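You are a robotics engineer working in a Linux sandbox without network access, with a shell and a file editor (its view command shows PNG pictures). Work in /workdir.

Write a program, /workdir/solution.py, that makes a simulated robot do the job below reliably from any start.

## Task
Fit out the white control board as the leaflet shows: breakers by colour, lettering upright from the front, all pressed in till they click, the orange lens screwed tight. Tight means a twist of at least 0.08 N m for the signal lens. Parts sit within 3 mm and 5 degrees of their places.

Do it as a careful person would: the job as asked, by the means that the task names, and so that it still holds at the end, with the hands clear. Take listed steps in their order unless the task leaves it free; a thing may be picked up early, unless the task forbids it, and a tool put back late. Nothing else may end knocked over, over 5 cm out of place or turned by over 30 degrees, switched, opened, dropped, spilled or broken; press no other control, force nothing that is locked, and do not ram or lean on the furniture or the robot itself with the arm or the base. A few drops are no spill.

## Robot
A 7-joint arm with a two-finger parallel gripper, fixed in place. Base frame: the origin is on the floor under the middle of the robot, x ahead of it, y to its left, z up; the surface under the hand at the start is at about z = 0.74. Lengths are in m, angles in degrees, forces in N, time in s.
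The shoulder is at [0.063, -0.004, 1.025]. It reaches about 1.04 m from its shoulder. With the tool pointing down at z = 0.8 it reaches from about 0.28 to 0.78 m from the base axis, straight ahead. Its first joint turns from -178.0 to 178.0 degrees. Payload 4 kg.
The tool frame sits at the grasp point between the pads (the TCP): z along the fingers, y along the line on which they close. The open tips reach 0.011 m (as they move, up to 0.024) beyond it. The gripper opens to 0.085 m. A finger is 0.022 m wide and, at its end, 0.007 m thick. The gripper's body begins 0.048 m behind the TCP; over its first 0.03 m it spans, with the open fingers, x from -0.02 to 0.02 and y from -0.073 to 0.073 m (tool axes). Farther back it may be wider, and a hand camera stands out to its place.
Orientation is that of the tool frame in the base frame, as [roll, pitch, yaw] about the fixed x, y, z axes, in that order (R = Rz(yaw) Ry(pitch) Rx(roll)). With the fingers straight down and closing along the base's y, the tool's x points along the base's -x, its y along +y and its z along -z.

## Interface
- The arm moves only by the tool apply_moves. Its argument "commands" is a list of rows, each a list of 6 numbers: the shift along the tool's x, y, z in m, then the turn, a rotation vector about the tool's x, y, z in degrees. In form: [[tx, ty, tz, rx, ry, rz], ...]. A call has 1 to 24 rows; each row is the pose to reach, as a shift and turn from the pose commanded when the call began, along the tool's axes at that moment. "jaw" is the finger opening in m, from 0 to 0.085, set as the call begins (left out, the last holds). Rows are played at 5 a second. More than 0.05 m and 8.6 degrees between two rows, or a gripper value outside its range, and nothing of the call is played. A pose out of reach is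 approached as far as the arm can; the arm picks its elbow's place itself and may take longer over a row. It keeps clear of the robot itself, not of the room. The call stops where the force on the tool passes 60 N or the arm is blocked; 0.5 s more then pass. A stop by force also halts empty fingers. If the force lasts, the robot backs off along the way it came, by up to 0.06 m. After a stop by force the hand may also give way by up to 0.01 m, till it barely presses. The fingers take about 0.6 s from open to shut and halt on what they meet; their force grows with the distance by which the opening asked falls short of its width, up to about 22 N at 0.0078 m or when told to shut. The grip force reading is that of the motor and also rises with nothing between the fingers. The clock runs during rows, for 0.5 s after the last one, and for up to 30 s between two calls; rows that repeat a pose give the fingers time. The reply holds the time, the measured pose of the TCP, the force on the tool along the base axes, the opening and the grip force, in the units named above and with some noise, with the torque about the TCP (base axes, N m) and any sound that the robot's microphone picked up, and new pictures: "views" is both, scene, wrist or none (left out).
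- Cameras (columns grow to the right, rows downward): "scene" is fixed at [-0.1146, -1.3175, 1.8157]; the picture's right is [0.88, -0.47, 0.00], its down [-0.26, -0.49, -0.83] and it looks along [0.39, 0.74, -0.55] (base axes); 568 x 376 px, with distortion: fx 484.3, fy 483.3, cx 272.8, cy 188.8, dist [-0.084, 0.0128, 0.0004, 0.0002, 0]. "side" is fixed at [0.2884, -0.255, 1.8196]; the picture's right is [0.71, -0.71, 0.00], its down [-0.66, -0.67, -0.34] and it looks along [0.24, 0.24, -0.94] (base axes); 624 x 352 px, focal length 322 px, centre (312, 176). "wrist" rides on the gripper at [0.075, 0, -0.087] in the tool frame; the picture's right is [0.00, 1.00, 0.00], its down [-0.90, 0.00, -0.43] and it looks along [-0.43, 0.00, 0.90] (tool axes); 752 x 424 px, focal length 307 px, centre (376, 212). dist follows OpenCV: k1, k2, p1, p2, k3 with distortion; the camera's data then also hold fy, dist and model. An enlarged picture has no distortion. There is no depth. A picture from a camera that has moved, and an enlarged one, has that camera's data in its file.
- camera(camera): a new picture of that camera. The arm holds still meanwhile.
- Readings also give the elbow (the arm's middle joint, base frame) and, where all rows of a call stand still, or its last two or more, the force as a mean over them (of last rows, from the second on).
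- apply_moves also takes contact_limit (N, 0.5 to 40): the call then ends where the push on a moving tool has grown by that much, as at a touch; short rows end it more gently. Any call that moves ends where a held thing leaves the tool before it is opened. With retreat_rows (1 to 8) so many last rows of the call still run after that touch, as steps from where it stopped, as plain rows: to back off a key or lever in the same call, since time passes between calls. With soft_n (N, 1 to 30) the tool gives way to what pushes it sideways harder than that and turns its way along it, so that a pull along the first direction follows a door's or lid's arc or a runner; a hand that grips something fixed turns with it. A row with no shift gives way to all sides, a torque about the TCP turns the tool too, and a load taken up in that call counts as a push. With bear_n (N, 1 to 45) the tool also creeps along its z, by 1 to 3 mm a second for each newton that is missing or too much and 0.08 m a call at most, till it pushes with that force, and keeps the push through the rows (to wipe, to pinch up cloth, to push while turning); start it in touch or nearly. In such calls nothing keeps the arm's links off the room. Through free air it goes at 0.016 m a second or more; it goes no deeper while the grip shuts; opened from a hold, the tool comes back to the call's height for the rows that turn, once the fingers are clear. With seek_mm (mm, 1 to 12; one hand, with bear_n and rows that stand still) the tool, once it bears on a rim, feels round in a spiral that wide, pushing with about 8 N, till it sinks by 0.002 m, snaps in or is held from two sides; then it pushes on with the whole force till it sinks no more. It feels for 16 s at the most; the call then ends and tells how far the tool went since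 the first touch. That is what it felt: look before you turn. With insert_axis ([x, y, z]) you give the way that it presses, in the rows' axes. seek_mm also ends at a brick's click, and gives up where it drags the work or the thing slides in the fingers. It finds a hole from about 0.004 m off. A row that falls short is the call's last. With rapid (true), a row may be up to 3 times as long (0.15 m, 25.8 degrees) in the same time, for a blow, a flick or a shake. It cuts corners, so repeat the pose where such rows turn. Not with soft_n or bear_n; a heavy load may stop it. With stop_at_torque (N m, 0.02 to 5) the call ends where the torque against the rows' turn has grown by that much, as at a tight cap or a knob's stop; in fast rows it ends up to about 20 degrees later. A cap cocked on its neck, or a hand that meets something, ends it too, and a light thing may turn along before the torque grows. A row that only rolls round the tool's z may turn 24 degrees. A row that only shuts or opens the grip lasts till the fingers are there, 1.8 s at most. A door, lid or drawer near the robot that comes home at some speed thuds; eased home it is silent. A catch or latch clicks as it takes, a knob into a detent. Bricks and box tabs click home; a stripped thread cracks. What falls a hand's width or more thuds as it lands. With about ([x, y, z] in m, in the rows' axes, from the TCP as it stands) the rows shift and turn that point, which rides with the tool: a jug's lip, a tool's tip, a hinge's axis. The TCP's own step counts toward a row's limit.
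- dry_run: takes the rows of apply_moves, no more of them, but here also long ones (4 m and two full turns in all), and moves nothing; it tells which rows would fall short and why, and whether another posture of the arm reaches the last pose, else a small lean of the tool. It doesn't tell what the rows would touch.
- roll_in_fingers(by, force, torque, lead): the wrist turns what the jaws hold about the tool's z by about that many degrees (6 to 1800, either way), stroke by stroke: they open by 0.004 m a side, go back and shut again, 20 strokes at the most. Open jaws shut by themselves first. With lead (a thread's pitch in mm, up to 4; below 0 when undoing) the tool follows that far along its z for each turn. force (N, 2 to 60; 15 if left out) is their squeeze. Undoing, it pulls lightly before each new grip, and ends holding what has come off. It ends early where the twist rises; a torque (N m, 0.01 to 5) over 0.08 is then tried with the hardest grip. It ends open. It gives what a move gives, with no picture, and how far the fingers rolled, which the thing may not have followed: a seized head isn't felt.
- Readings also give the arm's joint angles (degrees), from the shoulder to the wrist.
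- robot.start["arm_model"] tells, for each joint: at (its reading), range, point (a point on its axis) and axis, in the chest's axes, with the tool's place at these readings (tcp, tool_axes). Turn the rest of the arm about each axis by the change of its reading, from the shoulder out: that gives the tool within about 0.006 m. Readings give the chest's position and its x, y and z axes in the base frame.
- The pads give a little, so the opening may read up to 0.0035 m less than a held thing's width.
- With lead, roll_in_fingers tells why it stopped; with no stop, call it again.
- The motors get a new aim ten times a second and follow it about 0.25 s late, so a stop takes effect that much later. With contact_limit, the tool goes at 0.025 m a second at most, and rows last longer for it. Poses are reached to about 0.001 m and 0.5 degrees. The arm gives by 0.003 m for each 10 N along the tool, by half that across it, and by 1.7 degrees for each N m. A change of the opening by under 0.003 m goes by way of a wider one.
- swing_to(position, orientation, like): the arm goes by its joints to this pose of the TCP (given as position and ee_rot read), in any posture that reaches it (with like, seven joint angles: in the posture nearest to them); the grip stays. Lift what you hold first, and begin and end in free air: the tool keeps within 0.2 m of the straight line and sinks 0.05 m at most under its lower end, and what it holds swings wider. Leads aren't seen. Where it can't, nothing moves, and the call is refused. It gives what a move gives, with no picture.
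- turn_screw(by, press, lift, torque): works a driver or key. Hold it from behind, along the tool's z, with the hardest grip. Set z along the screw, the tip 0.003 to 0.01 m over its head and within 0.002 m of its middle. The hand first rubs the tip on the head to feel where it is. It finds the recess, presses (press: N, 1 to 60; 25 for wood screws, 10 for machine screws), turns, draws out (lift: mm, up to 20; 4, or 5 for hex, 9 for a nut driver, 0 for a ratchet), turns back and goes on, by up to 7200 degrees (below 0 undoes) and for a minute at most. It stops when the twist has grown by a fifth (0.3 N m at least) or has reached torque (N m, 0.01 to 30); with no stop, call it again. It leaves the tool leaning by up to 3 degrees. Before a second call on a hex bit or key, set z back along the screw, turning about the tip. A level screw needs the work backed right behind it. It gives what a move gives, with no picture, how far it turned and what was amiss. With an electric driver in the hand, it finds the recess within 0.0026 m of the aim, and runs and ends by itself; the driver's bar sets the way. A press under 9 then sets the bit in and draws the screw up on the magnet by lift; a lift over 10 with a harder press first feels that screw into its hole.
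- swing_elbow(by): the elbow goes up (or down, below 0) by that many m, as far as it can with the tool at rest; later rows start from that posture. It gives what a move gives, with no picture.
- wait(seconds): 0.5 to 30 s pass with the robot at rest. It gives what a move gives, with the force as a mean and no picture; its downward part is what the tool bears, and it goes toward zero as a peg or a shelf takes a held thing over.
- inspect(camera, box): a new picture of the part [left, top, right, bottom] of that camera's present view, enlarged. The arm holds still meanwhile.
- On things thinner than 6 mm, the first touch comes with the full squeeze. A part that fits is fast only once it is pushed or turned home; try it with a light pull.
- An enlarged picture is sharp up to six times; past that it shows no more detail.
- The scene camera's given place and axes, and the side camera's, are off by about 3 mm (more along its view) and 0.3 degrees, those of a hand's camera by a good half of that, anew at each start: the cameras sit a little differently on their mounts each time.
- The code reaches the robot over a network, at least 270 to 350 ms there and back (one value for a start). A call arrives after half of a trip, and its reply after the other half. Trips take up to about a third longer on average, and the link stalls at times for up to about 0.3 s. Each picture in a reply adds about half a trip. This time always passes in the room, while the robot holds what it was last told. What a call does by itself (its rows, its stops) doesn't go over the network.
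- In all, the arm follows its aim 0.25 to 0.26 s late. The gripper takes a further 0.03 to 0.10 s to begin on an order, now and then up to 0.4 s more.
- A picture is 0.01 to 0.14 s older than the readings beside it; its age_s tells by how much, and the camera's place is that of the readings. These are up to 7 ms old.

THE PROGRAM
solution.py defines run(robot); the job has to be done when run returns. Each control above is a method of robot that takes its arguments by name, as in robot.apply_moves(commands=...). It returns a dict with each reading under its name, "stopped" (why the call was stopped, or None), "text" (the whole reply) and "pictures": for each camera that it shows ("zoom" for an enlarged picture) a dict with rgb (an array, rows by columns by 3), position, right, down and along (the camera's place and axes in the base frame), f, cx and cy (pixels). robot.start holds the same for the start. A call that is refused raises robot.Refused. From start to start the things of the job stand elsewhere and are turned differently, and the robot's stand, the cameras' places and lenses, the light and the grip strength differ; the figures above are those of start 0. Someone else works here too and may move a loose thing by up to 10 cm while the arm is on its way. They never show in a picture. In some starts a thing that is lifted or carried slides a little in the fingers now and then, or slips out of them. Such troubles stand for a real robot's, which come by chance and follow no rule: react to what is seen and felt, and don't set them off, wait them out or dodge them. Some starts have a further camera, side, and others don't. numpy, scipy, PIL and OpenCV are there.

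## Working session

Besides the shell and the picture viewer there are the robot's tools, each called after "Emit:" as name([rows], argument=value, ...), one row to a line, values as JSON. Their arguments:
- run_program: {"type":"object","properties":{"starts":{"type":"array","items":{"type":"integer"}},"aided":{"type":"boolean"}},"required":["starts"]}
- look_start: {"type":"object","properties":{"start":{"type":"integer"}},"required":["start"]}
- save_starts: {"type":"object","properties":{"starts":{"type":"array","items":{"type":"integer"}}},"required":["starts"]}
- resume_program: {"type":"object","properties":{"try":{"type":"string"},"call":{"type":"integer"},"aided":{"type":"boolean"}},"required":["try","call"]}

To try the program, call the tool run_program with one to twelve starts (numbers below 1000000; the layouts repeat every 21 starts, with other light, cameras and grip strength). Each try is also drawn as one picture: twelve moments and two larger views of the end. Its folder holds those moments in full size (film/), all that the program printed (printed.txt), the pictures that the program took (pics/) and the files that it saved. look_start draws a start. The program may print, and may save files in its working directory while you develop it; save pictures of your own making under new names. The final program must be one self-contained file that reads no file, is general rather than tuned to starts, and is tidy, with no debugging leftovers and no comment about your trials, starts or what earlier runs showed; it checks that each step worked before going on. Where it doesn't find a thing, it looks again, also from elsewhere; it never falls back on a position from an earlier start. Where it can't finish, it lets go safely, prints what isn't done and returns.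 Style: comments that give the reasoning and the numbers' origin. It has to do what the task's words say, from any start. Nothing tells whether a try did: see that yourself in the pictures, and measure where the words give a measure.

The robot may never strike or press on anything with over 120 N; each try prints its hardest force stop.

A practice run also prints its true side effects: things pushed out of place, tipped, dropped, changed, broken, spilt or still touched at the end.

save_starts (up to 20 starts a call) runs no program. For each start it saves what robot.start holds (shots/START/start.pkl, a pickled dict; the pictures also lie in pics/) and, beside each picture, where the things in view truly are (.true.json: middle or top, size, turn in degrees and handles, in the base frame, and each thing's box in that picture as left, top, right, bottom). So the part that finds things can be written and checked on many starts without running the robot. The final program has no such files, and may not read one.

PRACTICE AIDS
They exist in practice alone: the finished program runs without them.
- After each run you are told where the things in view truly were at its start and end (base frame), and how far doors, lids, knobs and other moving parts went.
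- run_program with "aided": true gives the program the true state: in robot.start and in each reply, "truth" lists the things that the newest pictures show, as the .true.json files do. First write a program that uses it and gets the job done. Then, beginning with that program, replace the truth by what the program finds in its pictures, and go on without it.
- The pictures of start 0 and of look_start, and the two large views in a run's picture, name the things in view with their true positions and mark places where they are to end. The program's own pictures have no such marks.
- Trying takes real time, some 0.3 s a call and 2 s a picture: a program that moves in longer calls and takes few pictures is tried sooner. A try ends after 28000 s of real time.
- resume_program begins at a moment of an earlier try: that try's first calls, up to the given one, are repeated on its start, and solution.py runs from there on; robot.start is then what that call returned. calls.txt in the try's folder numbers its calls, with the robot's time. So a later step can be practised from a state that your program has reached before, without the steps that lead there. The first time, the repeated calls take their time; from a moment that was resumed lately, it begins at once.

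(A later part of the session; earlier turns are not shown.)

```bash
cd /workdir; ls; ls src dev runs; wc -l src/*; cat src/a_base.py
```

```text
dev
m.png
m1.png
pics
runs
shots
solution.py
src
start0
tab.py
dev:
ba.py
base.py
c1.py
e1.py
e2.py
e3.py
e4.py
e5.py
g1.py
he0.npy
lay.py
lg.py
mont.py
rec.py
t1.py
t2.py
t3.py
t4.py
t5.py
t6.py
t7.py
t8.py
tri.py

runs:
002_start1
004_start0
005_start0
006_start0
007_start0
008_start0
009_start1
009_start12
009_start3
009_start7
010_start0
010_start19
011_start21
011_start22
011_start23
011_start24
011_start25
011_start26
011_start27
012_start28
012_start29
012_start30
012_start31
012_start32
012_start33
012_start34
012_start35
012_start36
012_start37
012_start38
012_start39

src:
a_base.py
b_models.py
c_sight.py
d_board.py
e_parts.py
  223 src/a_base.py
  263 src/b_models.py
  216 src/c_sight.py
   75 src/d_board.py
  225 src/e_parts.py
 1002 total
"""Fit out the control board as its leaflet shows.

The hand camera finds the board and the loose parts by fitting models of them
to its pictures. Each part is then gripped, measured again in the fingers, set
into its place and pressed till it clicks; the lens is screwed on instead.

Lengths are in mm and angles in degrees; only the Arm class talks metres.
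A pose is a 4 x 4 matrix, and most helpers also take a stack of them.
"""
import itertools

import cv2
import numpy as np
from scipy.spatial.transform import Rotation

EX, EY, EZ = np.eye(3)


class Trouble(Exception):
    """A step did not work; the message says what was seen or felt."""


# ---------------------------------------------------------------- geometry

def turn(vector):
    """Rotation matrix of a rotation vector in degrees."""
    vector = np.array(vector, float)
    flat = Rotation.from_rotvec(vector.reshape(-1, 3), degrees=True)
    return flat.as_matrix().reshape(vector.shape[:-1] + (3, 3))


def turn_vector(R):
    return Rotation.from_matrix(np.array(R)).as_rotvec(degrees=True)


def about(axis, angle):
    return turn(np.asarray(angle, float)[..., None] * axis)


def pose(R=np.eye(3), p=np.zeros(3)):
    R, p = np.asarray(R, float), np.asarray(p, float)
    T = np.zeros(np.broadcast_shapes(R.shape[:-2], p.shape[:-1]) + (4, 4))
    T[..., :3, :3], T[..., :3, 3], T[..., 3, 3] = R, p, 1
    return T


def inverse(T):
    R = np.swapaxes(T[..., :3, :3], -1, -2)
    return pose(R, -(R @ T[..., :3, 3:])[..., 0])


def place(T, points):
    """Points of a frame, seen from outside it."""
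    return points @ np.swapaxes(T[..., :3, :3], -1, -2) + T[..., None, :3, 3]


def shifted(T, by):
    return pose(T[..., :3, :3], T[..., :3, 3] + by)


def turned(T, R, pivot):
    """T turned by R (outer axes) about a point."""
    arm = (T[..., :3, 3] - pivot)[..., None]
    return pose(R @ T[..., :3, :3], pivot + (R @ arm)[..., 0])


def length(v):
    return np.linalg.norm(v, axis=-1)


def unit(v):
    return v / np.maximum(length(v), 1e-9)[..., None]


def angle_between(a, b):
    return np.degrees(np.arctan2(length(np.cross(a, b)), np.sum(a * b, -1)))


def swing(a, b):
    """Rotation vector of the shortest turn from direction a to direction b."""
    return unit(np.cross(a, b)) * angle_between(a, b)[..., None]


def difference(A, B):
    """How far two poses are apart, in mm and in degrees."""
    return (length(A[:3, 3] - B[:3, 3]),
            length(turn_vector(A[:3, :3].T @ B[:3, :3])))


def wrap(angle):
    return (angle + 180) % 360 - 180


# --------------------------------------------------------------------- arm

# Link lengths as the arm model at the start gives them.
SHOULDER = np.array([60.0, 0.0, 1025.0])
UPPER_ARM, FOREARM, WRIST_TO_TCP = 420.8, 314.3, 309.5
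# The stated 0.78 m with the tool down puts the wrist 725 mm from the shoulder;
# a little is kept in hand for corrections.
REACH = 717.0
# Joints 6 and 7 end at 117 and 175 degrees.
BEND_LIMIT, ROLL_LIMIT = 108.0, 165.0
TOOL_DOWN = np.diag([-1.0, 1.0, -1.0])
# Just under the 50 mm and 8.6 degrees that a row may take.
ROW_MM, ROW_DEG, ROWS_A_CALL = 47.0, 8.2, 24


def tool_down(yaw, pitch=0.0):
    """Fingers down; a positive pitch tips them away from the camera's side."""
    return about(EZ, yaw) @ about(EY, -pitch) @ TOOL_DOWN


def wrist_of(T):
    return T[..., :3, 3] - WRIST_TO_TCP * T[..., :3, 2] - SHOULDER


def wrist_joints(T):
    """Joints 6 and 7 for a tool pose, with the elbow straight up."""
    wrist = wrist_of(T)
    span = np.clip(length(wrist), 200, UPPER_ARM + FOREARM - 0.1)
    ahead = unit(wrist)
    up = unit(EZ - ahead * ahead[..., 2:])
    along = (span ** 2 + UPPER_ARM ** 2 - FOREARM ** 2) / (2 * span)
    rise = np.sqrt(UPPER_ARM ** 2 - along ** 2)
    forearm = unit(ahead * (span - along)[..., None] - up * rise[..., None])
    hinge = np.cross(T[..., :3, 2], forearm)
    roll = np.arctan2(-np.sum(hinge * T[..., :3, 0], -1),
                      np.sum(hinge * T[..., :3, 1], -1))
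    return angle_between(forearm, T[..., :3, 2]), np.degrees(roll)


def reachable(T, slack=0.0):
    bend, roll = wrist_joints(T)
    return ((length(wrist_of(T)) <= REACH + slack) & (np.abs(roll) <= ROLL_LIMIT + slack)
            & (bend <= BEND_LIMIT + slack) & (bend >= 15 - slack))


def within_reach(T):
    """T drawn towards the shoulder, at its height, till the arm reaches it."""
    wrist = wrist_of(T)
    room = np.sqrt(np.maximum(REACH ** 2 - wrist[..., 2] ** 2, 0))
    level = wrist * [1, 1, 0]
    return shifted(T, -unit(level) * np.maximum(length(level) - room, 0)[..., None])


def lean_and_yaw(T):
    lean = swing(-EZ, T[:3, 2])
    upright = turn(-lean) @ T[:3, :3] @ TOOL_DOWN
    return lean, np.degrees(np.arctan2(upright[1, 0], upright[0, 0]))


def line(A, B, roll=None, step=ROW_MM):
    """Row poses from A to B. Given joint 7 at A, the hand yaws the way round
    that keeps that joint furthest from its ends; otherwise the short way."""
    (lean_a, yaw_a), (lean_b, yaw_b) = lean_and_yaw(A), lean_and_yaw(B)
    shift, tip = B[:3, 3] - A[:3, 3], lean_b - lean_a
    short = wrap(yaw_b - yaw_a)

    def rows(yaw):
        # Lean and yaw partly add up, by the sine of half the lean.
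        mix = np.sin(np.radians(max(length(lean_a), length(lean_b))) / 2)
        sweep = np.sqrt(tip @ tip + yaw ** 2 + 2 * mix * length(tip) * abs(yaw))
        count = int(np.ceil(max(length(shift) / step, sweep / ROW_DEG, 1e-6)))
        t = np.arange(1, count + 1) / count
        R = turn(lean_a + tip * t[:, None]) @ about(EZ, yaw_a + yaw * t) @ TOOL_DOWN
        return pose(R, A[:3, 3] + shift * t[:, None])

    if roll is None:
        return rows(short)
    ways = [rows(short), rows(short - np.copysign(360, short))]
    return min(ways, key=lambda way: abs(roll_after(way, roll)))


def roll_after(path, roll):
    """Joint 7 at the end of a path that begins with it at roll."""
    return np.unwrap(np.r_[roll, wrist_joints(path)[1]], period=360)[-1]


class Arm:
    """The robot's calls, in mm and in base-frame poses."""

    def __init__(self, robot):
        self.robot = robot
        self.sounds = []
        self.note(robot.start)
        self.aim = self.pose

    def note(self, reply):
        self.reply = reply
        R = Rotation.from_euler('xyz', reply['ee_rot'], degrees=True).as_matrix()
        self.pose = pose(R, 1000 * np.array(reply['position']))
        self.opening = 1000 * reply['opening']
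        self.force = np.array(reply.get('mean force', reply['force']))
        self.roll = reply['joint angles'][6]
        self.stopped = reply.get('stopped')
        if reply.get('heard'):
            self.sounds.append(str(reply['heard']))

    def play(self, path, hold=0, jaw=None, picture=False, **options):
        """Play poses as rows. Returns why the robot stopped early, or None.

        Rows count from the commanded pose, which no reading gives, so it is
        carried along here as the aim."""
        path = list(path) + [path[-1]] * hold
        if jaw is not None:
            options['jaw'] = float(np.clip(jaw, 0, 85)) / 1000
        while path:
            chunk, path = np.array(path[:ROWS_A_CALL]), path[ROWS_A_CALL:]
            steps = inverse(self.aim) @ chunk
            rows = np.c_[steps[:, :3, 3] / 1000, turn_vector(steps[:, :3, :3])]
            views = 'wrist' if picture and not path else 'none'
            self.note(self.robot.apply_moves(commands=rows.tolist(), views=views, **options))
            self.aim = self.pose if self.stopped else chunk[-1]
            if self.stopped:
                break
        return self.stopped

    def move(self, goal, step=ROW_MM, **options):
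        return self.play(line(self.aim, goal, step=step), **options)

    def shift(self, by, **options):
        return self.move(shifted(self.aim, by), **options)
```

```bash
cd /workdir; cat src/b_models.py src/c_sight.py
```

```text
# ------------------------------------------------------------------ models

# How each surface looks once the picture is balanced so that the grey table
# reads (1, 1, 1): its red, green and blue when lit from above, the spread of
# its hue, and the least and most brightness that shade and gloss give it.
PALETTE = {
    'table': ((1.00, 1.00, 1.00), 0.016, 0.65, 1.25),
    'wood': ((1.36, 1.13, 0.80), 0.022, 0.55, 1.25),
    'white': ((1.70, 1.67, 1.61), 0.020, 0.70, 1.25),
    'black': ((0.45, 0.44, 0.44), 0.030, 0.35, 1.35),
    'grey': ((1.02, 1.03, 1.12), 0.018, 0.50, 1.35),
    'metal': ((1.00, 1.00, 1.02), 0.028, 0.35, 1.80),
    'red': ((1.45, 0.36, 0.38), 0.090, 0.50, 1.50),
    'orange': ((1.85, 0.90, 0.36), 0.055, 0.40, 1.30),
    'yellow': ((1.80, 1.52, 0.42), 0.050, 0.40, 1.30),
    'green': ((0.45, 1.25, 0.62), 0.065, 0.40, 1.35),
    'blue': ((0.30, 0.50, 1.50), 0.090, 0.45, 1.50),
    'purple': ((0.74, 0.58, 1.27), 0.045, 0.45, 1.50),
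}
COLOUR = {name: index for index, name in enumerate(PALETTE)}
CORNERS = np.array(list(itertools.product((-1.0, 1.0), repeat=3)))


class Piece:
    """A convex piece of one colour, given by points on its hull.
    A trim piece (port, fin, dot) sits on its part's top face."""

    def __init__(self, colour, cloud, trim=False):
        self.colour, self.cloud, self.trim = COLOUR[colour], np.array(cloud, float), trim
        low, high = self.cloud.min(0), self.cloud.max(0)
        self.centre, self.half = (low + high) / 2, (high - low) / 2


def block(colour, centre, size, radius=0.0, trim=False):
    """A box with its edges rounded."""
    inner = CORNERS * (np.array(size) / 2 - radius)
    if radius:
        octant = unit(np.array(list(itertools.product((0.0, 1.0), repeat=3))[1:]))
        inner = (inner[:, None] + radius * CORNERS[:, None] * octant).reshape(-1, 3)
    return Piece(colour, inner + centre, trim)


def round_piece(colour, x, y, profile, sides=24, trim=False):
    """An upright solid of revolution from (radius, height) pairs."""
    angles = np.arange(sides) * 2 * np.pi / sides
    return Piece(colour, [(x + r * np.cos(a), y + r * np.sin(a), z)
                          for r, z in profile for a in angles], trim)


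class Boxes:
    """Oriented boxes: what can be bumped into, and what hides things."""

    def __init__(self, poses=(), halves=()):
        self.poses = np.reshape(poses, (-1, 4, 4))
        self.halves = np.reshape(halves, (-1, 3))

    @staticmethod
    def round(pieces):
        return Boxes([pose(p=p.centre) for p in pieces], [p.half for p in pieces])

    def __add__(self, other):
        return Boxes(np.r_[self.poses, other.poses], np.r_[self.halves, other.halves])

    def at(self, T):
        return Boxes(T @ self.poses, self.halves)

    def corners(self):
        return place(self.poses, CORNERS * self.halves[:, None])

    def near(self, point, radius):
        local = place(inverse(self.poses), point[None])[:, 0]
        keep = length(np.maximum(np.abs(local) - self.halves, 0)) < radius
        return Boxes(self.poses[keep], self.halves[keep])

    def hide(self, eye, points, shrink):
        """Which points lie behind one of the boxes, each a little shrunk."""
        into = inverse(self.poses)
        start = place(into, eye[None])
        ray = place(into, points) - start
        ray[ray == 0] = 1e-9
        half = np.maximum(self.halves - shrink, 0)[:, None]
        a, b = (-half - start) / ray, (half - start) / ray
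        enter, leave = np.minimum(a, b).max(-1), np.maximum(a, b).min(-1)
        return ((enter < leave) & (enter < 1) & (leave > 0)).any(0)


class Model:
    """A kind of part. Its origin is the middle of the body; z is up and x runs
    along the lettering. Sizes were measured in close pictures."""

    def __init__(self, name, pieces, key, twins):
        self.name, self.pieces, self.key = name, pieces, COLOUR[key]
        self.half = pieces[0].half
        self.boxes = Boxes.round([p for p in pieces if not p.trim])
        self.cloud = np.vstack([p.cloud for p in pieces])
        self.foot, self.top = self.cloud[:, 2].min(), self.cloud[:, 2].max()
        # Turns about z that leave the part looking the same.
        self.twins = pose(about(EZ, np.arange(twins) * 360 / twins))
        self.is_round = twins > 2
        self.spread_spots()

    def spread_spots(self):
        """Spots all over the surface, each with its normal, colour and weight.
        Trim is weighted up: it alone tells a part's front from its back."""
        spots = []
        for piece in self.pieces:
            if self.is_round:
                spots += self.round_spots(piece)
                continue
            pitch = 4.0 if piece.trim else max(4.0, length(self.half) / 6.5)
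            for axis, sign in [(2, 1)] if piece.trim else itertools.product(range(3), (-1, 1)):
                counts = np.maximum(np.round(2 * piece.half / pitch), 1).astype(int)
                counts[axis] = 1
                cells = 2 * piece.half / counts
                weight = np.prod(np.delete(cells, axis)) * (3 if piece.trim else 1)
                normal = sign * np.eye(3)[axis]
                for cell in np.ndindex(*counts):
                    spot = piece.centre - piece.half + cells * np.add(cell, 0.5)
                    spot += normal * piece.half
                    probe = spot + 0.2 * normal
                    if not any(np.all(np.abs(probe - other.centre) < other.half)
                               for other in self.pieces):
                        spots.append((*spot, *normal, piece.colour, weight))
        spots = np.array(spots, np.float32)
        self.spots, self.normals = spots[:, :3], spots[:, 3:6]
        self.spot_colours, self.weights = spots[:, 6].astype(int), spots[:, 7]

    @staticmethod
    def round_spots(piece):
        """The corner points of a round piece serve as its spots."""
        area = 4 * np.pi * piece.half[0] * piece.half[2] / len(piece.cloud[::2])
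        return [(*(0.95 * p), *unit(p), piece.colour, area) for p in piece.cloud[::2]]


def module(name, colour, size, ports, port_y, key):
    """A box with a row of ports along the front of its top face."""
    pitch = (size[0] - 12) / len(ports)
    trim = [block(port, ((i - (len(ports) - 1) / 2) * pitch, port_y, size[2] / 2 + 0.4),
                  (0.84 * pitch, 9, 0.8), trim=True) for i, port in enumerate(ports)]
    return Model(name, [block(colour, (0, 0, 0), size, 2.0)] + trim, key, 1)


def controller():
    fins = [block('white', (5 * i, 0, 13), (2, 28, 2), trim=True) for i in range(-3, 4)]
    dots = [round_piece('red' if x * y > 0 else 'white', x, y, [(3.5, 12), (3.5, 13)], 12, True)
            for x in (-27, 27) for y in (-8, 8)]
    return Model('speed controller', [block('black', (0, 0, 0), (70, 34, 24), 2.0)] + fins + dots,
                 'red', 2)


def breaker(colour):
    return Model(colour + ' breaker',
                 [block(colour, (0, 0, 0), (30, 10, 26), 2.0),
                  block('metal', (0, 0, -17), (22, 4, 8)),
                  block(colour, (0, 0, -16), (8, 5, 6))], colour, 2)


def lens():
    profile = [(8, -18.5), (16, -18.5), (16, -11), (16, -4.5), (15, 2), (14.5, 8),
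               (11.5, 13), (7, 17), (2, 18.5)]
    return Model('signal lens', [round_piece('orange', 0, 0, profile, 25)], 'orange', 24)


COMPUTER = module('computer', 'grey', (84, 56, 24), ('black', 'yellow', 'black', 'green'),
                  -17.5, 'green')
REGULATOR = module('regulator', 'blue', (44, 32, 20), ('white', 'red'), -7.5, 'blue')
RADIO = module('radio', 'purple', (70, 44, 20), ('white', 'white', 'black'), -12.8, 'purple')
LENS, CONTROLLER = lens(), controller()
ORANGE, GREEN, YELLOW = (breaker(colour) for colour in ('orange', 'green', 'yellow'))
BREAKERS = (ORANGE, GREEN, YELLOW)

# The board's frame has its origin on the white plate under the middle of the
# power block, x away from the side marked FRONT and y to the left.
PLATE_Z, WOOD_TOP, TABLE_TOP = 759.0, -8.0, -19.0
FRAME_HEIGHT, SLOT_TOP, SOCKET = 6.0, 22.0, (126.0, -143.0)


class Seat:
    """Where a part belongs: its pose when home, and the height of the rim that
    its foot has to pass, both in the board's frame."""

    def __init__(self, model, x, y, foot, rim, yaw):
        self.model, self.rim = model, rim
        self.pose = pose(about(EZ, yaw), (x, y, foot - model.foot))


def leaflet_steps():
    """The leaflet's steps in their order, with its plan of breaker colours.
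    Lettering runs along -y, which is upright from the front."""
    def framed(model, x, y):
        return Seat(model, x, y, 0.5, FRAME_HEIGHT, -90)

    def slotted(model, *spots):
        return [Seat(model, x, y, 14.5, SLOT_TOP, 0) for x, y in spots]

    return ([framed(COMPUTER, 126, 122), framed(REGULATOR, 126, 32), framed(RADIO, 126, -52),
             Seat(LENS, *SOCKET, 20, 26, 0)]
            + [framed(CONTROLLER, x, y) for x in (32, -34) for y in (122, -122)]
            + slotted(ORANGE, (30, 39), (30, -39), (-30, 39), (-30, -39))
            + slotted(GREEN, (30, 13), (-30, -13))
            + slotted(YELLOW, (30, -13), (-30, 13)))


SEATS = leaflet_steps()
# The breakers come in holders on the wood, four on either side of the plate.
HOLDERS = [(-68, side * y) for side in (1, -1) for y in (235, 275, 315, 355)]


def frame_walls(seat):
    """A frame's four walls: 3 mm thick, 0.3 mm off the part, chamfered inside."""
    half = seat.model.half[1::-1] + 0.3
    section = [(0, 0), (3, 0), (3, FRAME_HEIGHT), (1.2, FRAME_HEIGHT), (0, FRAME_HEIGHT - 1.8)]
    walls = []
    for axis, sign in itertools.product((0, 1), (-1, 1)):
        cloud = np.array([(sign * (half[axis] + out), end * (half[1 - axis] + 3), z)
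                          for out, z in section for end in (-1, 1)])
        walls.append(Piece('black', cloud[:, [axis, 1 - axis, 2]] + [*seat.pose[:2, 3], 0]))
    return walls


WOOD = block('wood', (40, 0, -13.5), (300, 800, 11))
PLATE = block('white', (46, 0, -4), (228, 360, 8))
# Black on white, these give the sharpest edges that the board has.
LANDMARKS = ([wall for seat in SEATS if seat.rim == FRAME_HEIGHT for wall in frame_walls(seat)]
             + [block('black', (0, 0, 6), (112, 112, 12), 2.0)])
FITTINGS = ([block('black', (*seat.pose[:2, 3], 17), (32.4, 14.6, 10))
             for seat in SEATS if seat.model in BREAKERS]
            + [block('black', (x, y, -3), (32.4, 14.6, 10)) for x, y in HOLDERS]
            + [round_piece('black', *SOCKET, [(18, 0), (18, 11)]),
               round_piece('black', *SOCKET, [(10, 11), (10, 19)]),
               round_piece('white', *SOCKET, [(5, 19), (5, 26)])])
FIXTURES = [WOOD, PLATE] + LANDMARKS + FITTINGS


def finger_tip(opening):
    """How far the tips reach past the TCP. They swing on 57.5 mm links, which
    gives the stated 11 mm when open and 24 mm when shut."""
    return 11 + np.sqrt(57.5 ** 2 - (opening / 2 - 5.7) ** 2) - 44


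def span(x, y, z):
    """Centre and half size of the box between three pairs of bounds."""
    bounds = np.array([x, y, z], float)
    return bounds.mean(1), np.abs(bounds[:, 1] - bounds[:, 0]) / 2


def finger_boxes(opening):
    """Tip, pad and knuckle of either finger, in the tool's frame."""
    tip, inner = finger_tip(opening), opening / 2
    spans = [span((-wide, wide), (side * inner, side * (inner + thick)), z)
             for side in (-1, 1) for wide, thick, z in (
                 (11, 7, (tip - 6.5, tip)), (11, 13, (tip - 38, tip - 6.5)),
                 (17, 22, (tip - 46, tip - 38)), (20, 33, (tip - 62, tip - 46)))]
    return Boxes([pose(p=c) for c, _ in spans], [h for _, h in spans])


def hand_boxes(opening):
    """The fingers, the gripper's body, the wrist and the camera."""
    spans = [span((-20, 20), (-73, 73), (-78, -48)), span((-46, 46), (-46, 46), (-300, -70)),
             span((-56, -30), (-18, 18), (-125, -83)), span((40, 100), (-47, 47), (-180, -78))]
    return finger_boxes(opening) + Boxes([pose(p=c) for c, _ in spans], [h for _, h in spans])


# ------------------------------------------------------------------- sight

HIDDEN, UNKNOWN = len(PALETTE), len(PALETTE) + 1
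LEVELS, LEVEL_STEP = 64, 0.04


def colour_table():
    """Log-likelihood of every quantised colour for every surface. The floor
    keeps glints, print and blur from counting for too much."""
    rgb = (np.indices((LEVELS,) * 3).reshape(3, -1).T + 0.5) * LEVEL_STEP

    def hue(c):
        return np.stack([c[..., 0] - c[..., 1], c[..., 1] - c[..., 2]], -1) \
            / (c.sum(-1, keepdims=True) + 0.15)

    seen, bright = hue(rgb), rgb.mean(1)
    table = np.zeros((len(PALETTE) + 2, len(rgb)), np.float32)
    for index, (colour, spread, least, most) in enumerate(PALETTE.values()):
        colour = np.array(colour)
        shade = np.log(bright / colour.mean())
        off = np.maximum(np.maximum(np.log(least) - shade, shade - np.log(most)), 0)
        # Grain and quantising blur the hue of dark pixels most.
        wide = np.hypot(spread, 0.012 / bright)
        table[index] = np.maximum(-0.5 * (length(seen - hue(colour)) / wide) ** 2
                                  - 0.5 * (off / 0.1) ** 2, -4)
    return table


LIKELIHOOD = colour_table()


def hull(uv):
    return cv2.convexHull(uv.astype(np.float32), returnPoints=False)[:, 0]


class View:
    """One picture of the hand camera. Its place is taken from the TCP reading
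    and the mount, which the board calibrates, rather than as given."""

    def __init__(self, picture, tool, opening, mount):
        self.rgb, self.f = picture['rgb'], picture['f']
        self.middle = np.array([picture['cx'], picture['cy']]) - 0.5
        self.size = np.array(self.rgb.shape[1::-1])
        self.tool, self.opening = tool, opening
        self.anchor = pose(camera_axes(picture), tool[:3, 3])
        self.remount(mount)
        self.fingers = np.zeros(self.rgb.shape[:2], np.uint8)
        palm = Boxes(pose(p=(0, 0, -55)), (20, 60, 20))
        for corners in (finger_boxes(opening) + palm).at(tool).corners():
            self.fill(self.fingers, corners, 1)

    def remount(self, mount):
        self.pose = self.anchor @ mount
        self.eye = self.pose[:3, 3]
        lens = np.array([[self.f, 0, self.middle[0]], [0, self.f, self.middle[1]], [0, 0, 1]])
        self.matrix = lens @ inverse(self.pose)[:3]

    def project(self, points):
        """Pixel (column, row) and depth."""
        p = points @ self.matrix[:, :3].T + self.matrix[:, 3]
        depth = np.maximum(p[..., 2], 1.0)
        return p[..., :2] / depth[..., None], depth

    def rays(self, uv):
        """Directions of pixels, one unit deep."""
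        flat = (uv - self.middle) / self.f
        return flat @ self.pose[:3, :2].T + self.pose[:3, 2]

    def on_level(self, uv, z):
        rays = self.rays(uv)
        return self.eye + rays * ((z - self.eye[2]) / np.minimum(rays[..., 2], -1e-3))[..., None]

    def shows(self, uv, margin=2):
        inside = np.all((uv >= margin) & (uv <= self.size - 1 - margin), -1)
        u, v = np.moveaxis(np.clip(np.round(uv), 0, self.size - 1).astype(int), -1, 0)
        return inside & (self.fingers[v, u] == 0)

    def fill(self, canvas, cloud, value):
        uv, depth = self.project(cloud)
        if depth.min() > 5:
            cv2.fillConvexPoly(canvas, np.round(uv[hull(uv)] * 8).astype(np.int32),
                               int(value), shift=3)

    def sample(self, image, uv):
        uv = uv.astype(np.float32)
        return cv2.remap(image, uv[..., 0], uv[..., 1], cv2.INTER_LINEAR,
                         borderMode=cv2.BORDER_REPLICATE)

    def settle(self, board, leaflet, tint):
        """Work out what the picture would show without loose parts, and take
        its exposure from that. Returns the colour of the table in it."""
        self.scenery = np.full(self.rgb.shape[:2], COLOUR['table'], np.uint8)
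        grid = np.indices(self.scenery.shape)[::-1].transpose(1, 2, 0)
        spot = place(inverse(board), self.on_level(grid, board[2, 3] + TABLE_TOP))
        self.scenery[(np.abs(spot[..., 1]) > 580) | (np.abs(spot[..., 0] - 15) > 380)] = HIDDEN
        self.scenery[np.all(np.abs(spot[..., :2] - WOOD.centre[:2]) < WOOD.half[:2], -1)] = COLOUR['wood']
        for piece in FIXTURES:
            self.fill(self.scenery, place(board, piece.cloud), piece.colour)
        for corners in leaflet.corners():
            self.fill(self.scenery, corners, UNKNOWN)
        self.scenery[self.fingers > 0] = HIDDEN
        labels, rgb = self.scenery[::4, ::4], self.rgb[::4, ::4]
        plain = labels <= COLOUR['white']
        known = np.array([entry[0] for entry in PALETTE.values()])
        ratios = rgb[plain] / known[labels[plain]] if plain.sum() > 200 else np.full((1, 3), 130.0)
        # The plate is often burnt out, which spoils its hue.
        hues = ratios[labels[plain] != COLOUR['white']] if tint is None else tint[None]
        tint = np.median(hues / np.maximum(hues.mean(1, keepdims=True), 1), axis=0)
        tint = tint / tint.mean()
        smooth = cv2.GaussianBlur(self.rgb.astype(np.float32), (0, 0), 0.6)
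        self.image = smooth / (tint * np.median(ratios.mean(1))).astype(np.float32)
        self.codes = colour_codes(self.image)
        return tint


def camera_axes(picture):
    u, _, vt = np.linalg.svd(np.c_[picture['right'], picture['down'], picture['along']])
    return u @ vt


def colour_codes(image):
    levels = np.clip(image / LEVEL_STEP, 0, LEVELS - 1).astype(np.int32)
    return (levels[..., 0] * LEVELS + levels[..., 1]) * LEVELS + levels[..., 2]


def outline(view, pieces, T, spacing):
    """Points on the visible outlines of the pieces, in the model's frame, with
    their outward normals in the picture and their colours."""
    eye = place(inverse(T), view.eye[None])[0]
    drawn = []
    for piece in pieces:
        uv, depth = view.project(place(T, piece.cloud))
        seen_from_above = eye[2] - piece.centre[2] > 0.2 * length(eye)
        if depth.min() < 20 or (piece.trim and not seen_from_above):
            continue
        ring = hull(uv)
        if len(ring) > 2:
            sides = uv[np.roll(ring, -1)] - uv[ring]
            drawn.append((piece, ring, uv[ring], unit(sides[:, ::-1] * [1, -1]), length(sides),
                          spacing * view.f / depth.mean()))
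    found = []
    for piece, ring, corners, normals, sides, step in drawn:
        ends = np.cumsum(sides)
        marks = np.linspace(0, ends[-1], max(int(ends[-1] / max(step, 2)), 8), endpoint=False)
        side = np.searchsorted(ends, marks, 'right')
        t = 1 - (ends[side] - marks) / sides[side]
        a, b = piece.cloud[ring[side]], piece.cloud[np.roll(ring, -1)[side]]
        points = a + (b - a) * t[:, None]
        outside = view.project(place(T, points))[0] + normals[side]
        keep = view.shows(outside)
        for other, _, other_corners, other_normals, _, _ in drawn:
            if other is not piece and (other.trim or not piece.trim):
                offsets = outside @ other_normals.T - np.sum(other_corners * other_normals, 1)
                keep &= offsets.max(1) > 0.5
        found.append(np.c_[points, normals[side], np.full(len(side), piece.colour)][keep])
    found = np.vstack(found + [np.zeros((0, 6))])
    return found[:, :3], found[:, 3:5], found[:, 5].astype(int)


def find_edges(view, uv, normals, colours, reach):
    """Along each normal, the offset in pixels to the nearest strong step that
    has the right colour inside, and how far that step is to be trusted."""
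    step = max(0.5, reach / 16)
    rise, clear = 2, 4
    count = int(np.ceil(reach / step)) + 1
    offsets = np.arange(-count - clear, count + clear + 1) * step
    profile = view.sample(view.image, uv[:, None] + normals[:, None] * offsets[:, None])
    fits = LIKELIHOOD[colours[:, None], colour_codes(profile)]

    def at(values, by):
        return values[:, clear + by:values.shape[1] - clear + by]

    slope = length(at(profile, rise) - at(profile, -rise))
    inside, outside = at(fits, -clear), at(fits, clear)
    belief = np.exp(0.4 * inside) / (1 + np.exp(-2 * (inside - outside)))
    score = np.minimum(slope, 0.3 + 0.1 * slope) * belief
    score *= np.exp(-0.5 * (offsets[clear:-clear] / reach) ** 2)
    peak = (slope[:, 1:-1] >= slope[:, :-2]) & (slope[:, 1:-1] > slope[:, 2:])
    score = score[:, 1:-1] * peak
    best, rows = score.argmax(1) + 1, np.arange(len(uv))
    before, top, after = (slope[rows, best + by] for by in (-1, 0, 1))
    between = np.clip(0.5 * (before - after) / np.minimum(before - 2 * top + after, -1e-6), -1, 1)
    trust = np.clip((score[rows, best - 1] - 0.015) / 0.1, 0, 1)
    return offsets[clear + best] + between * step, trust


def edge_terms(view, pieces, T, reach, blockers, spacing):
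    """For outline points: where they are, how their pixel offset to the edge
    found changes as they move, that offset, and a robust weight."""
    points, normals, colours = outline(view, pieces, T, spacing)
    points = place(T, points)
    keep = ~blockers.hide(view.eye, points, 0.5)
    points, normals, colours = points[keep], normals[keep], colours[keep]
    if not len(points):
        return points, points, np.zeros(0), np.zeros(0), np.zeros(0)
    uv, depth = view.project(points)
    scale = view.f / np.median(depth)
    window = max(reach * scale, 2.0)
    offset, trust = find_edges(view, uv, normals, colours, window)
    slant = np.sum(normals * (uv - view.middle), 1) / view.f
    slope = (np.c_[normals, -slant] @ view.pose[:3, :3].T) * (view.f / depth)[:, None]
    # Neither the pixels nor the models are better than this.
    noise = np.hypot(0.35, 0.15 * scale)
    agrees = trust / (1 + (offset / max(noise, window / 3)) ** 2) ** 2
    return points, slope, offset, agrees / noise ** 2, agrees


def nudged(T, step):
    """T shifted, and turned about its own origin, both along the outer axes."""
    return pose(turn(step[3:]) @ T[:3, :3], T[:3, 3] + step[:3])


def motion_columns(points, slope, origin):
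    return np.c_[slope, np.radians(np.cross(points - origin, slope))]
```

```bash
cd /workdir; cat src/d_board.py src/e_parts.py
```

```text
# --------------------------------------------------------------- the board

def spot_board(view):
    """The board's rough pose, by matching a drawing of it at every turn against
    the picture laid flat on the plate's level. Also returns the correlation."""
    cell, reach = 4.0, 232
    xs, ys = np.arange(150, 1150, cell), np.arange(-750, 750, cell)
    grid = np.stack(np.broadcast_arrays(xs[:, None], ys, PLATE_Z + 3), -1)
    uv = view.project(grid)[0]
    # Blue sets the plate apart from the wood better than brightness does.
    flat = view.sample(cv2.GaussianBlur(view.rgb[..., 2].astype(np.float32), (0, 0), 1.2), uv)
    seen = view.shows(uv)
    flat[~seen] = np.median(flat[seen])
    best = (-1.0, None)
    for yaw in np.arange(-180, 180, 4.0):
        drawing = np.full((4 * reach // 2 + 4,) * 2, 0.45, np.float32)
        for piece in [PLATE] + LANDMARKS + FITTINGS[-3:-2]:
            corners = ((piece.cloud - PLATE.centre) @ about(EZ, yaw).T)[:, 1::-1] + reach + 2
            cv2.fillConvexPoly(drawing, np.round(corners[hull(corners)]).astype(np.int32),
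                               1.0 if piece is PLATE else 0.25)
        drawing = cv2.resize(drawing, None, fx=1 / cell, fy=1 / cell, interpolation=cv2.INTER_AREA)
        _, score, _, (col, row) = cv2.minMaxLoc(
            cv2.matchTemplate(flat, cv2.GaussianBlur(drawing, (0, 0), 0.8), cv2.TM_CCOEFF_NORMED))
        if score > best[0]:
            middle = np.array([xs[row] + reach, ys[col] + reach, PLATE_Z])
            best = (score, pose(about(EZ, yaw), middle) @ pose(p=PLATE.centre * [-1, -1, 0]))
    return best


def calibrate(views, board, mount):
    """Fit the board's pose and the camera's mount together to the board's
    edges. Turning the hand between views is what tells the two apart.
    Also returns the share of edge points that agree."""
    # Priors: the stated error of the mount; the board lies level on the table.
    firmness = 1 / np.array([50, 50, 1, 0.01, 0.01, 10, 3, 3, 3, 0.3, 0.3, 0.3]) ** 2
    total = np.zeros(12)
    total[2] = board[2, 3] - PLATE_Z
    for reach in (10, 8, 6, 4, 3, 2, 2, 1.5, 1.5, 1.5):
        normal, pull, shares = np.diag(firmness), -firmness * total, []
        for view in views:
            view.remount(mount)
            points, slope, offset, weight, agrees = edge_terms(view, LANDMARKS, board, reach, Boxes(), 6)
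            of_camera = -motion_columns(points, slope, view.eye).reshape(-1, 2, 3) @ view.anchor[:3, :3]
            J = np.c_[motion_columns(points, slope, board[:3, 3]), of_camera.reshape(-1, 6)]
            # Neighbouring points share their errors; a tenth of them count.
            normal += 0.1 * (J.T * weight) @ J
            pull += 0.1 * (J.T * weight) @ offset
            shares += list(agrees)
        step = np.linalg.solve(normal, pull)
        total += step
        board, mount = nudged(board, step[:6]), nudged(mount, step[6:])
    for view in views:
        view.remount(mount)
    return board, mount, np.mean(shares) if shares else 0.0


def find_leaflet(views, board):
    """The leaflet as boxes. The card is 420 mm wide and leans back by 31 degrees
    from a line 215 mm behind the power block; how far to the side it stands is
    read from the steps in brightness at its two edges."""
    card = pose(about(EY, 31), (215, 0, TABLE_TOP))
    shifts, heights = np.arange(-90, 91, 2.0), np.arange(10, 170, 8.0)
    steps = np.zeros(len(shifts))
    for view, side in itertools.product(views, (-1, 1)):
        bright = []
        for half_width in (206, 214):
            points = np.stack(np.broadcast_arrays(0, shifts[:, None] + side * half_width, heights), -1)
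            uv = view.project(place(board @ card, points))[0]
            bright.append(np.where(view.shows(uv), view.sample(view.image, uv).mean(-1), np.nan))
        steps += np.clip(np.nan_to_num(bright[0] - bright[1]), -0.3, 0.3).sum(1)
    middle = shifts[steps.argmax()]
    return Boxes([card @ pose(p=(2, middle, 165)), pose(p=(315, middle, TABLE_TOP))],
                 [(8, 215, 165), (95, 215, 6)]).at(board)


# --------------------------------------------------------- the loose parts

# The 24 ways to lay a box on one of its faces with its edges along the axes.
BOX_TURNS = np.round(Rotation.create_group('O').as_matrix())


def evidence(model, poses, scenes):
    """For each pose: how much better the pictures are explained with the part
    there than without it, and how well its colours fit (0 to 1).
    A scene is a view with the surfaces that it would show without the part."""
    poses = poses.astype(np.float32)
    spots = np.c_[model.spots, np.ones(len(model.spots), np.float32)].T
    gain, fitting, seen = np.zeros((3, len(poses)))
    for view, labels in scenes:
        p = ((view.matrix.astype(np.float32) @ poses).reshape(-1, 4) @ spots).reshape(len(poses), 3, -1)
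        depth = np.maximum(p[:, 2], 1)
        u, v = (p[:, 0] / depth + 0.5).astype(np.int32), (p[:, 1] / depth + 0.5).astype(np.int32)
        inside = (u > 0) & (u < view.size[0]) & (v > 0) & (v < view.size[1])
        index = np.where(inside, v * view.size[0] + u, 0)
        eye = place(inverse(poses), view.eye[None])[:, 0].astype(np.float32)
        facing = (eye @ model.normals.T - np.sum(model.spots * model.normals, 1)) / length(eye)[:, None]
        label, code = labels.ravel()[index], view.codes.ravel()[index]
        weight = np.maximum(facing, 0) * model.weights * (inside & (label != HIDDEN))
        fit = LIKELIHOOD[model.spot_colours, code]
        better = fit - LIKELIHOOD[label, code]
        # The black fittings may well stand in front of the part.
        better = np.where(label == COLOUR['black'], np.maximum(better, -1), better)
        gain += np.sum(weight * better, 1)
        fitting += np.sum(weight * (fit > -3), 1)
        seen += weight.sum(1)
    return gain, fitting / np.maximum(seen, 1)


def climb(poses, score, rng, shift, tip, free=np.ones(6)):
    """Random search from many poses at once. Each keeps its own best variant,
    steps shrink, and the worse half drops out every few rounds."""
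    values = score(poses)
    for count, scale in ((24, 1.0), (12, 0.6), (6, 0.35), (3, 0.18)):
        order = np.argsort(-values)[:count]
        poses, values = poses[order], values[order]
        for _ in range(4):
            steps = rng.normal(size=(len(poses), 300 // count, 6)) * scale * free
            steps *= rng.random(steps.shape) < 0.6
            tried = poses[:, None] @ pose(turn(steps[..., 3:] * tip), steps[..., :3] * shift)
            marks = score(tried.reshape(-1, 4, 4)).reshape(len(poses), -1)
            rows, best = np.arange(len(poses)), marks.argmax(1)
            gains = marks[rows, best] > values
            poses[gains], values[gains] = tried[rows, best][gains], marks[rows, best][gains]
    return poses[np.argsort(-values)]


def refine(model, T, views, blockers, reaches, prior=None, firmness=None):
    """Fit a pose to the edges in the views, within the given reaches (mm).
    firmness is the 6 x 6 information about the prior pose.
    Returns the pose and the share of outline points that lie on an edge."""
    prior = T if prior is None else prior
    if firmness is None:
        firmness = np.diag(1 / np.array([5.0, 5, 5, 8, 8, 8]) ** 2)
    pieces = [piece for piece in model.pieces if piece.half[0] > 1.5]  # fins look alike
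    agreeing = np.zeros(0)
    for reach in reaches:
        away = np.r_[T[:3, 3] - prior[:3, 3], turn_vector(T[:3, :3] @ prior[:3, :3].T)]
        normal, pull, agreeing = firmness.copy(), -firmness @ away, np.zeros(0)
        for view in views:
            points, slope, offset, weight, agrees = edge_terms(view, pieces, T, reach, blockers, 2)
            J = motion_columns(points, slope, T[:3, 3])
            normal += 0.2 * (J.T * weight) @ J
            pull += 0.2 * (J.T * weight) @ offset
            agreeing = np.r_[agreeing, agrees]
        T = nudged(T, np.linalg.solve(normal, pull))
    return T, (np.mean(agreeing > 0.3) if len(agreeing) > 12 else 0.0)


class Part:
    def __init__(self, model, T, views):
        self.model, self.pose, self.views = model, T, views
        self.seat = None

    def boxes(self):
        return self.model.boxes.at(self.pose)

    @property
    def centre(self):
        return self.pose[:3, 3]


class World:
    """What is known of the bench: the board, the leaflet and the parts."""

    def __init__(self, board, leaflet):
        self.board, self.leaflet, self.parts = board, leaflet, []
        table = Boxes(pose(p=(0, 0, TABLE_TOP - 50)), (900, 900, 50))
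        self.fixed = (table + Boxes.round(FIXTURES)).at(board) + leaflet
        self.rng = np.random.default_rng(0)

    def obstacles(self, *but):
        return sum((part.boxes() for part in self.parts if part not in but), self.fixed)

    def floor(self, points):
        """Height of the flat surface under each point."""
        local = place(inverse(self.board), points)
        level = np.full(points.shape[:-1], TABLE_TOP)
        for piece in (WOOD, PLATE, LANDMARKS[-1]):
            over = np.all(np.abs(local[..., :2] - piece.centre[:2]) < piece.half[:2], -1)
            level[over] = piece.centre[2] + piece.half[2]
        return level + self.board[2, 3]

    def headroom(self, model, poses):
        """How far a part in each pose is above resting on something flat."""
        feet = model.cloud[::3] if model.is_round else np.vstack(model.boxes.corners())
        points = place(poses, feet)
        return (points[..., 2] - self.floor(points)).min(-1)

    def scenes(self, views, but=None):
        """The views, each with the pixels of the known parts marked as hidden."""
        scenes = [(view, view.scenery.copy()) for view in views]
        for part in self.parts:
            if part is not but:
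                grown = place(part.pose, CORNERS * (part.model.half + 1) if not part.model.is_round
                              else part.model.cloud * 1.1)
                for view, labels in scenes:
                    view.fill(labels, grown, HIDDEN)
                    view.fill(labels, place(part.pose, part.model.pieces[-1].cloud), HIDDEN)
        return scenes

    @staticmethod
    def best_views(views, point, count):
        """The nearest views that show a point."""
        showing = [view for view in views if view.shows(view.project(point)[0], 6)]
        return sorted(showing, key=lambda view: view.project(point)[1] / view.f)[:count]

    def blobs(self, colour, views):
        """Patches of a colour that nothing known explains: (view, pixel, point)."""
        found = []
        for view, labels in self.scenes(views):
            fit = LIKELIHOOD[colour][view.codes]
            mask = (fit > -2.5) & (fit > LIKELIHOOD[labels, view.codes] + 1.5) & (labels < HIDDEN)
            _, _, stats, middles = cv2.connectedComponentsWithStats(mask.astype(np.uint8))
            for area, uv in zip(stats[1:, cv2.CC_STAT_AREA], middles[1:]):
                point = view.on_level(uv, self.board[2, 3] + 10)
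                scale = view.project(point)[1] / view.f
                # Half a dot of a controller is the least that is worth a try.
                least = 12 if colour == COLOUR['red'] else 60
                if area >= 4 and area * scale ** 2 > least:
                    found.append((area / scale, view, uv, point))
        return [entry[1:] for entry in sorted(found, key=lambda entry: -entry[0])]

    def guesses(self, model, colour, view, uv, count=2500):
        """Resting poses in which some spot of that colour falls on the pixel."""
        rng = self.rng
        upright = rng.random(count) < (0.3 if model in BREAKERS else 0.7)
        laid = np.where(upright[:, None, None], np.eye(3), BOX_TURNS[rng.integers(24, size=count)])
        tips = rng.normal(size=(count, 3)) * [1, 1, 0] * rng.choice([0, 8, 25], (count, 1))
        R = turn(tips) @ about(EZ, rng.uniform(0, 360, count)) @ laid
        spots = model.spots[model.spot_colours == colour]
        arm = (R @ spots[rng.integers(len(spots), size=count), :, None])[..., 0]
        z = np.full(count, self.board[2, 3] + 10)
        for _ in range(2):
            poses = pose(R, view.on_level(uv, z) - arm)
            z = z - self.headroom(model, poses)
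        return pose(R, view.on_level(uv, z) - arm)

    def scorer(self, model, scenes):
        area = model.weights.sum() / 4 * len(scenes)

        def score(poses):
            gap = self.headroom(model, poses)
            # Nothing sinks into the bench, and little rests above it.
            doubt = 0.1 * np.maximum(-gap - 2, 0) + 0.02 * np.maximum(gap - 2, 0)
            return evidence(model, poses, scenes)[0] / area - doubt
        return score

    def fit(self, model, poses, views, but=None):
        """The best fit that can be reached from some rough poses:
        (merit, part), or None if it doesn't look like such a part."""
        scenes = self.scenes(views, but)
        score = self.scorer(model, scenes)
        rough = climb(poses, score, self.rng, 4.0, 12.0)[0]
        blockers = self.obstacles(but).near(rough[:3, 3], 90)
        # A box has nearly the same outline when turned over, so try those too.
        flips = rough @ pose(BOX_TURNS)
        if len(model.twins) > 1:
            _, once = np.unique(np.c_[np.abs(BOX_TURNS[:, :, 0]) * (not model.is_round),
                                      BOX_TURNS[:, :, 2]], axis=0, return_index=True)
            flips = flips[once]
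        results = []
        for flip in flips[np.argsort(-score(flips))[:4 if model in BREAKERS else 2]]:
            T, share = refine(model, flip, views, blockers, (5, 4, 3, 2, 1.5, 1, 1))
            results.append((score(T[None])[0] + 2 * share, share, T))
        merit, share, T = max(results, key=lambda result: result[0])
        colours = evidence(model, T[None], scenes)[1][0]
        self.last = (merit, share, colours)
        return (merit, Part(model, T, views)) if share > 0.4 and colours > 0.5 else None

    def missing(self, model):
        return (sum(seat.model is model for seat in SEATS)
                - sum(part.model is model for part in self.parts))

    def search(self, model, views, colour=None):
        """Add parts of this kind that the views show and that aren't known yet."""
        colour = model.key if colour is None else colour
        while self.missing(model):
            tried, fits = [], []
            for view, uv, point in self.blobs(colour, views):
                claimed = any(length(point - part.centre) < length(model.half) for _, part in fits)
                if claimed or any(length(point - other) < 15 for other in tried) or len(tried) > 11:
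                    continue
                tried.append(point)
                result = self.fit(model, self.guesses(model, colour, view, uv),
                                  self.best_views(views, point, 3) or [view])
                fits += [result] if result else []
            taken = []
            for _, part in sorted(fits, key=lambda result: -result[0]):
                apart = all(length(part.centre - other.centre) > 2.5 * model.half.min() for other in taken)
                if apart and self.missing(model):
                    taken.append(part)
                    self.parts.append(part)
            if not taken:
                return


# Big parts first, since their ports and the lens share the breakers' colours.
KINDS = (COMPUTER, RADIO, REGULATOR, LENS, CONTROLLER) + BREAKERS
```

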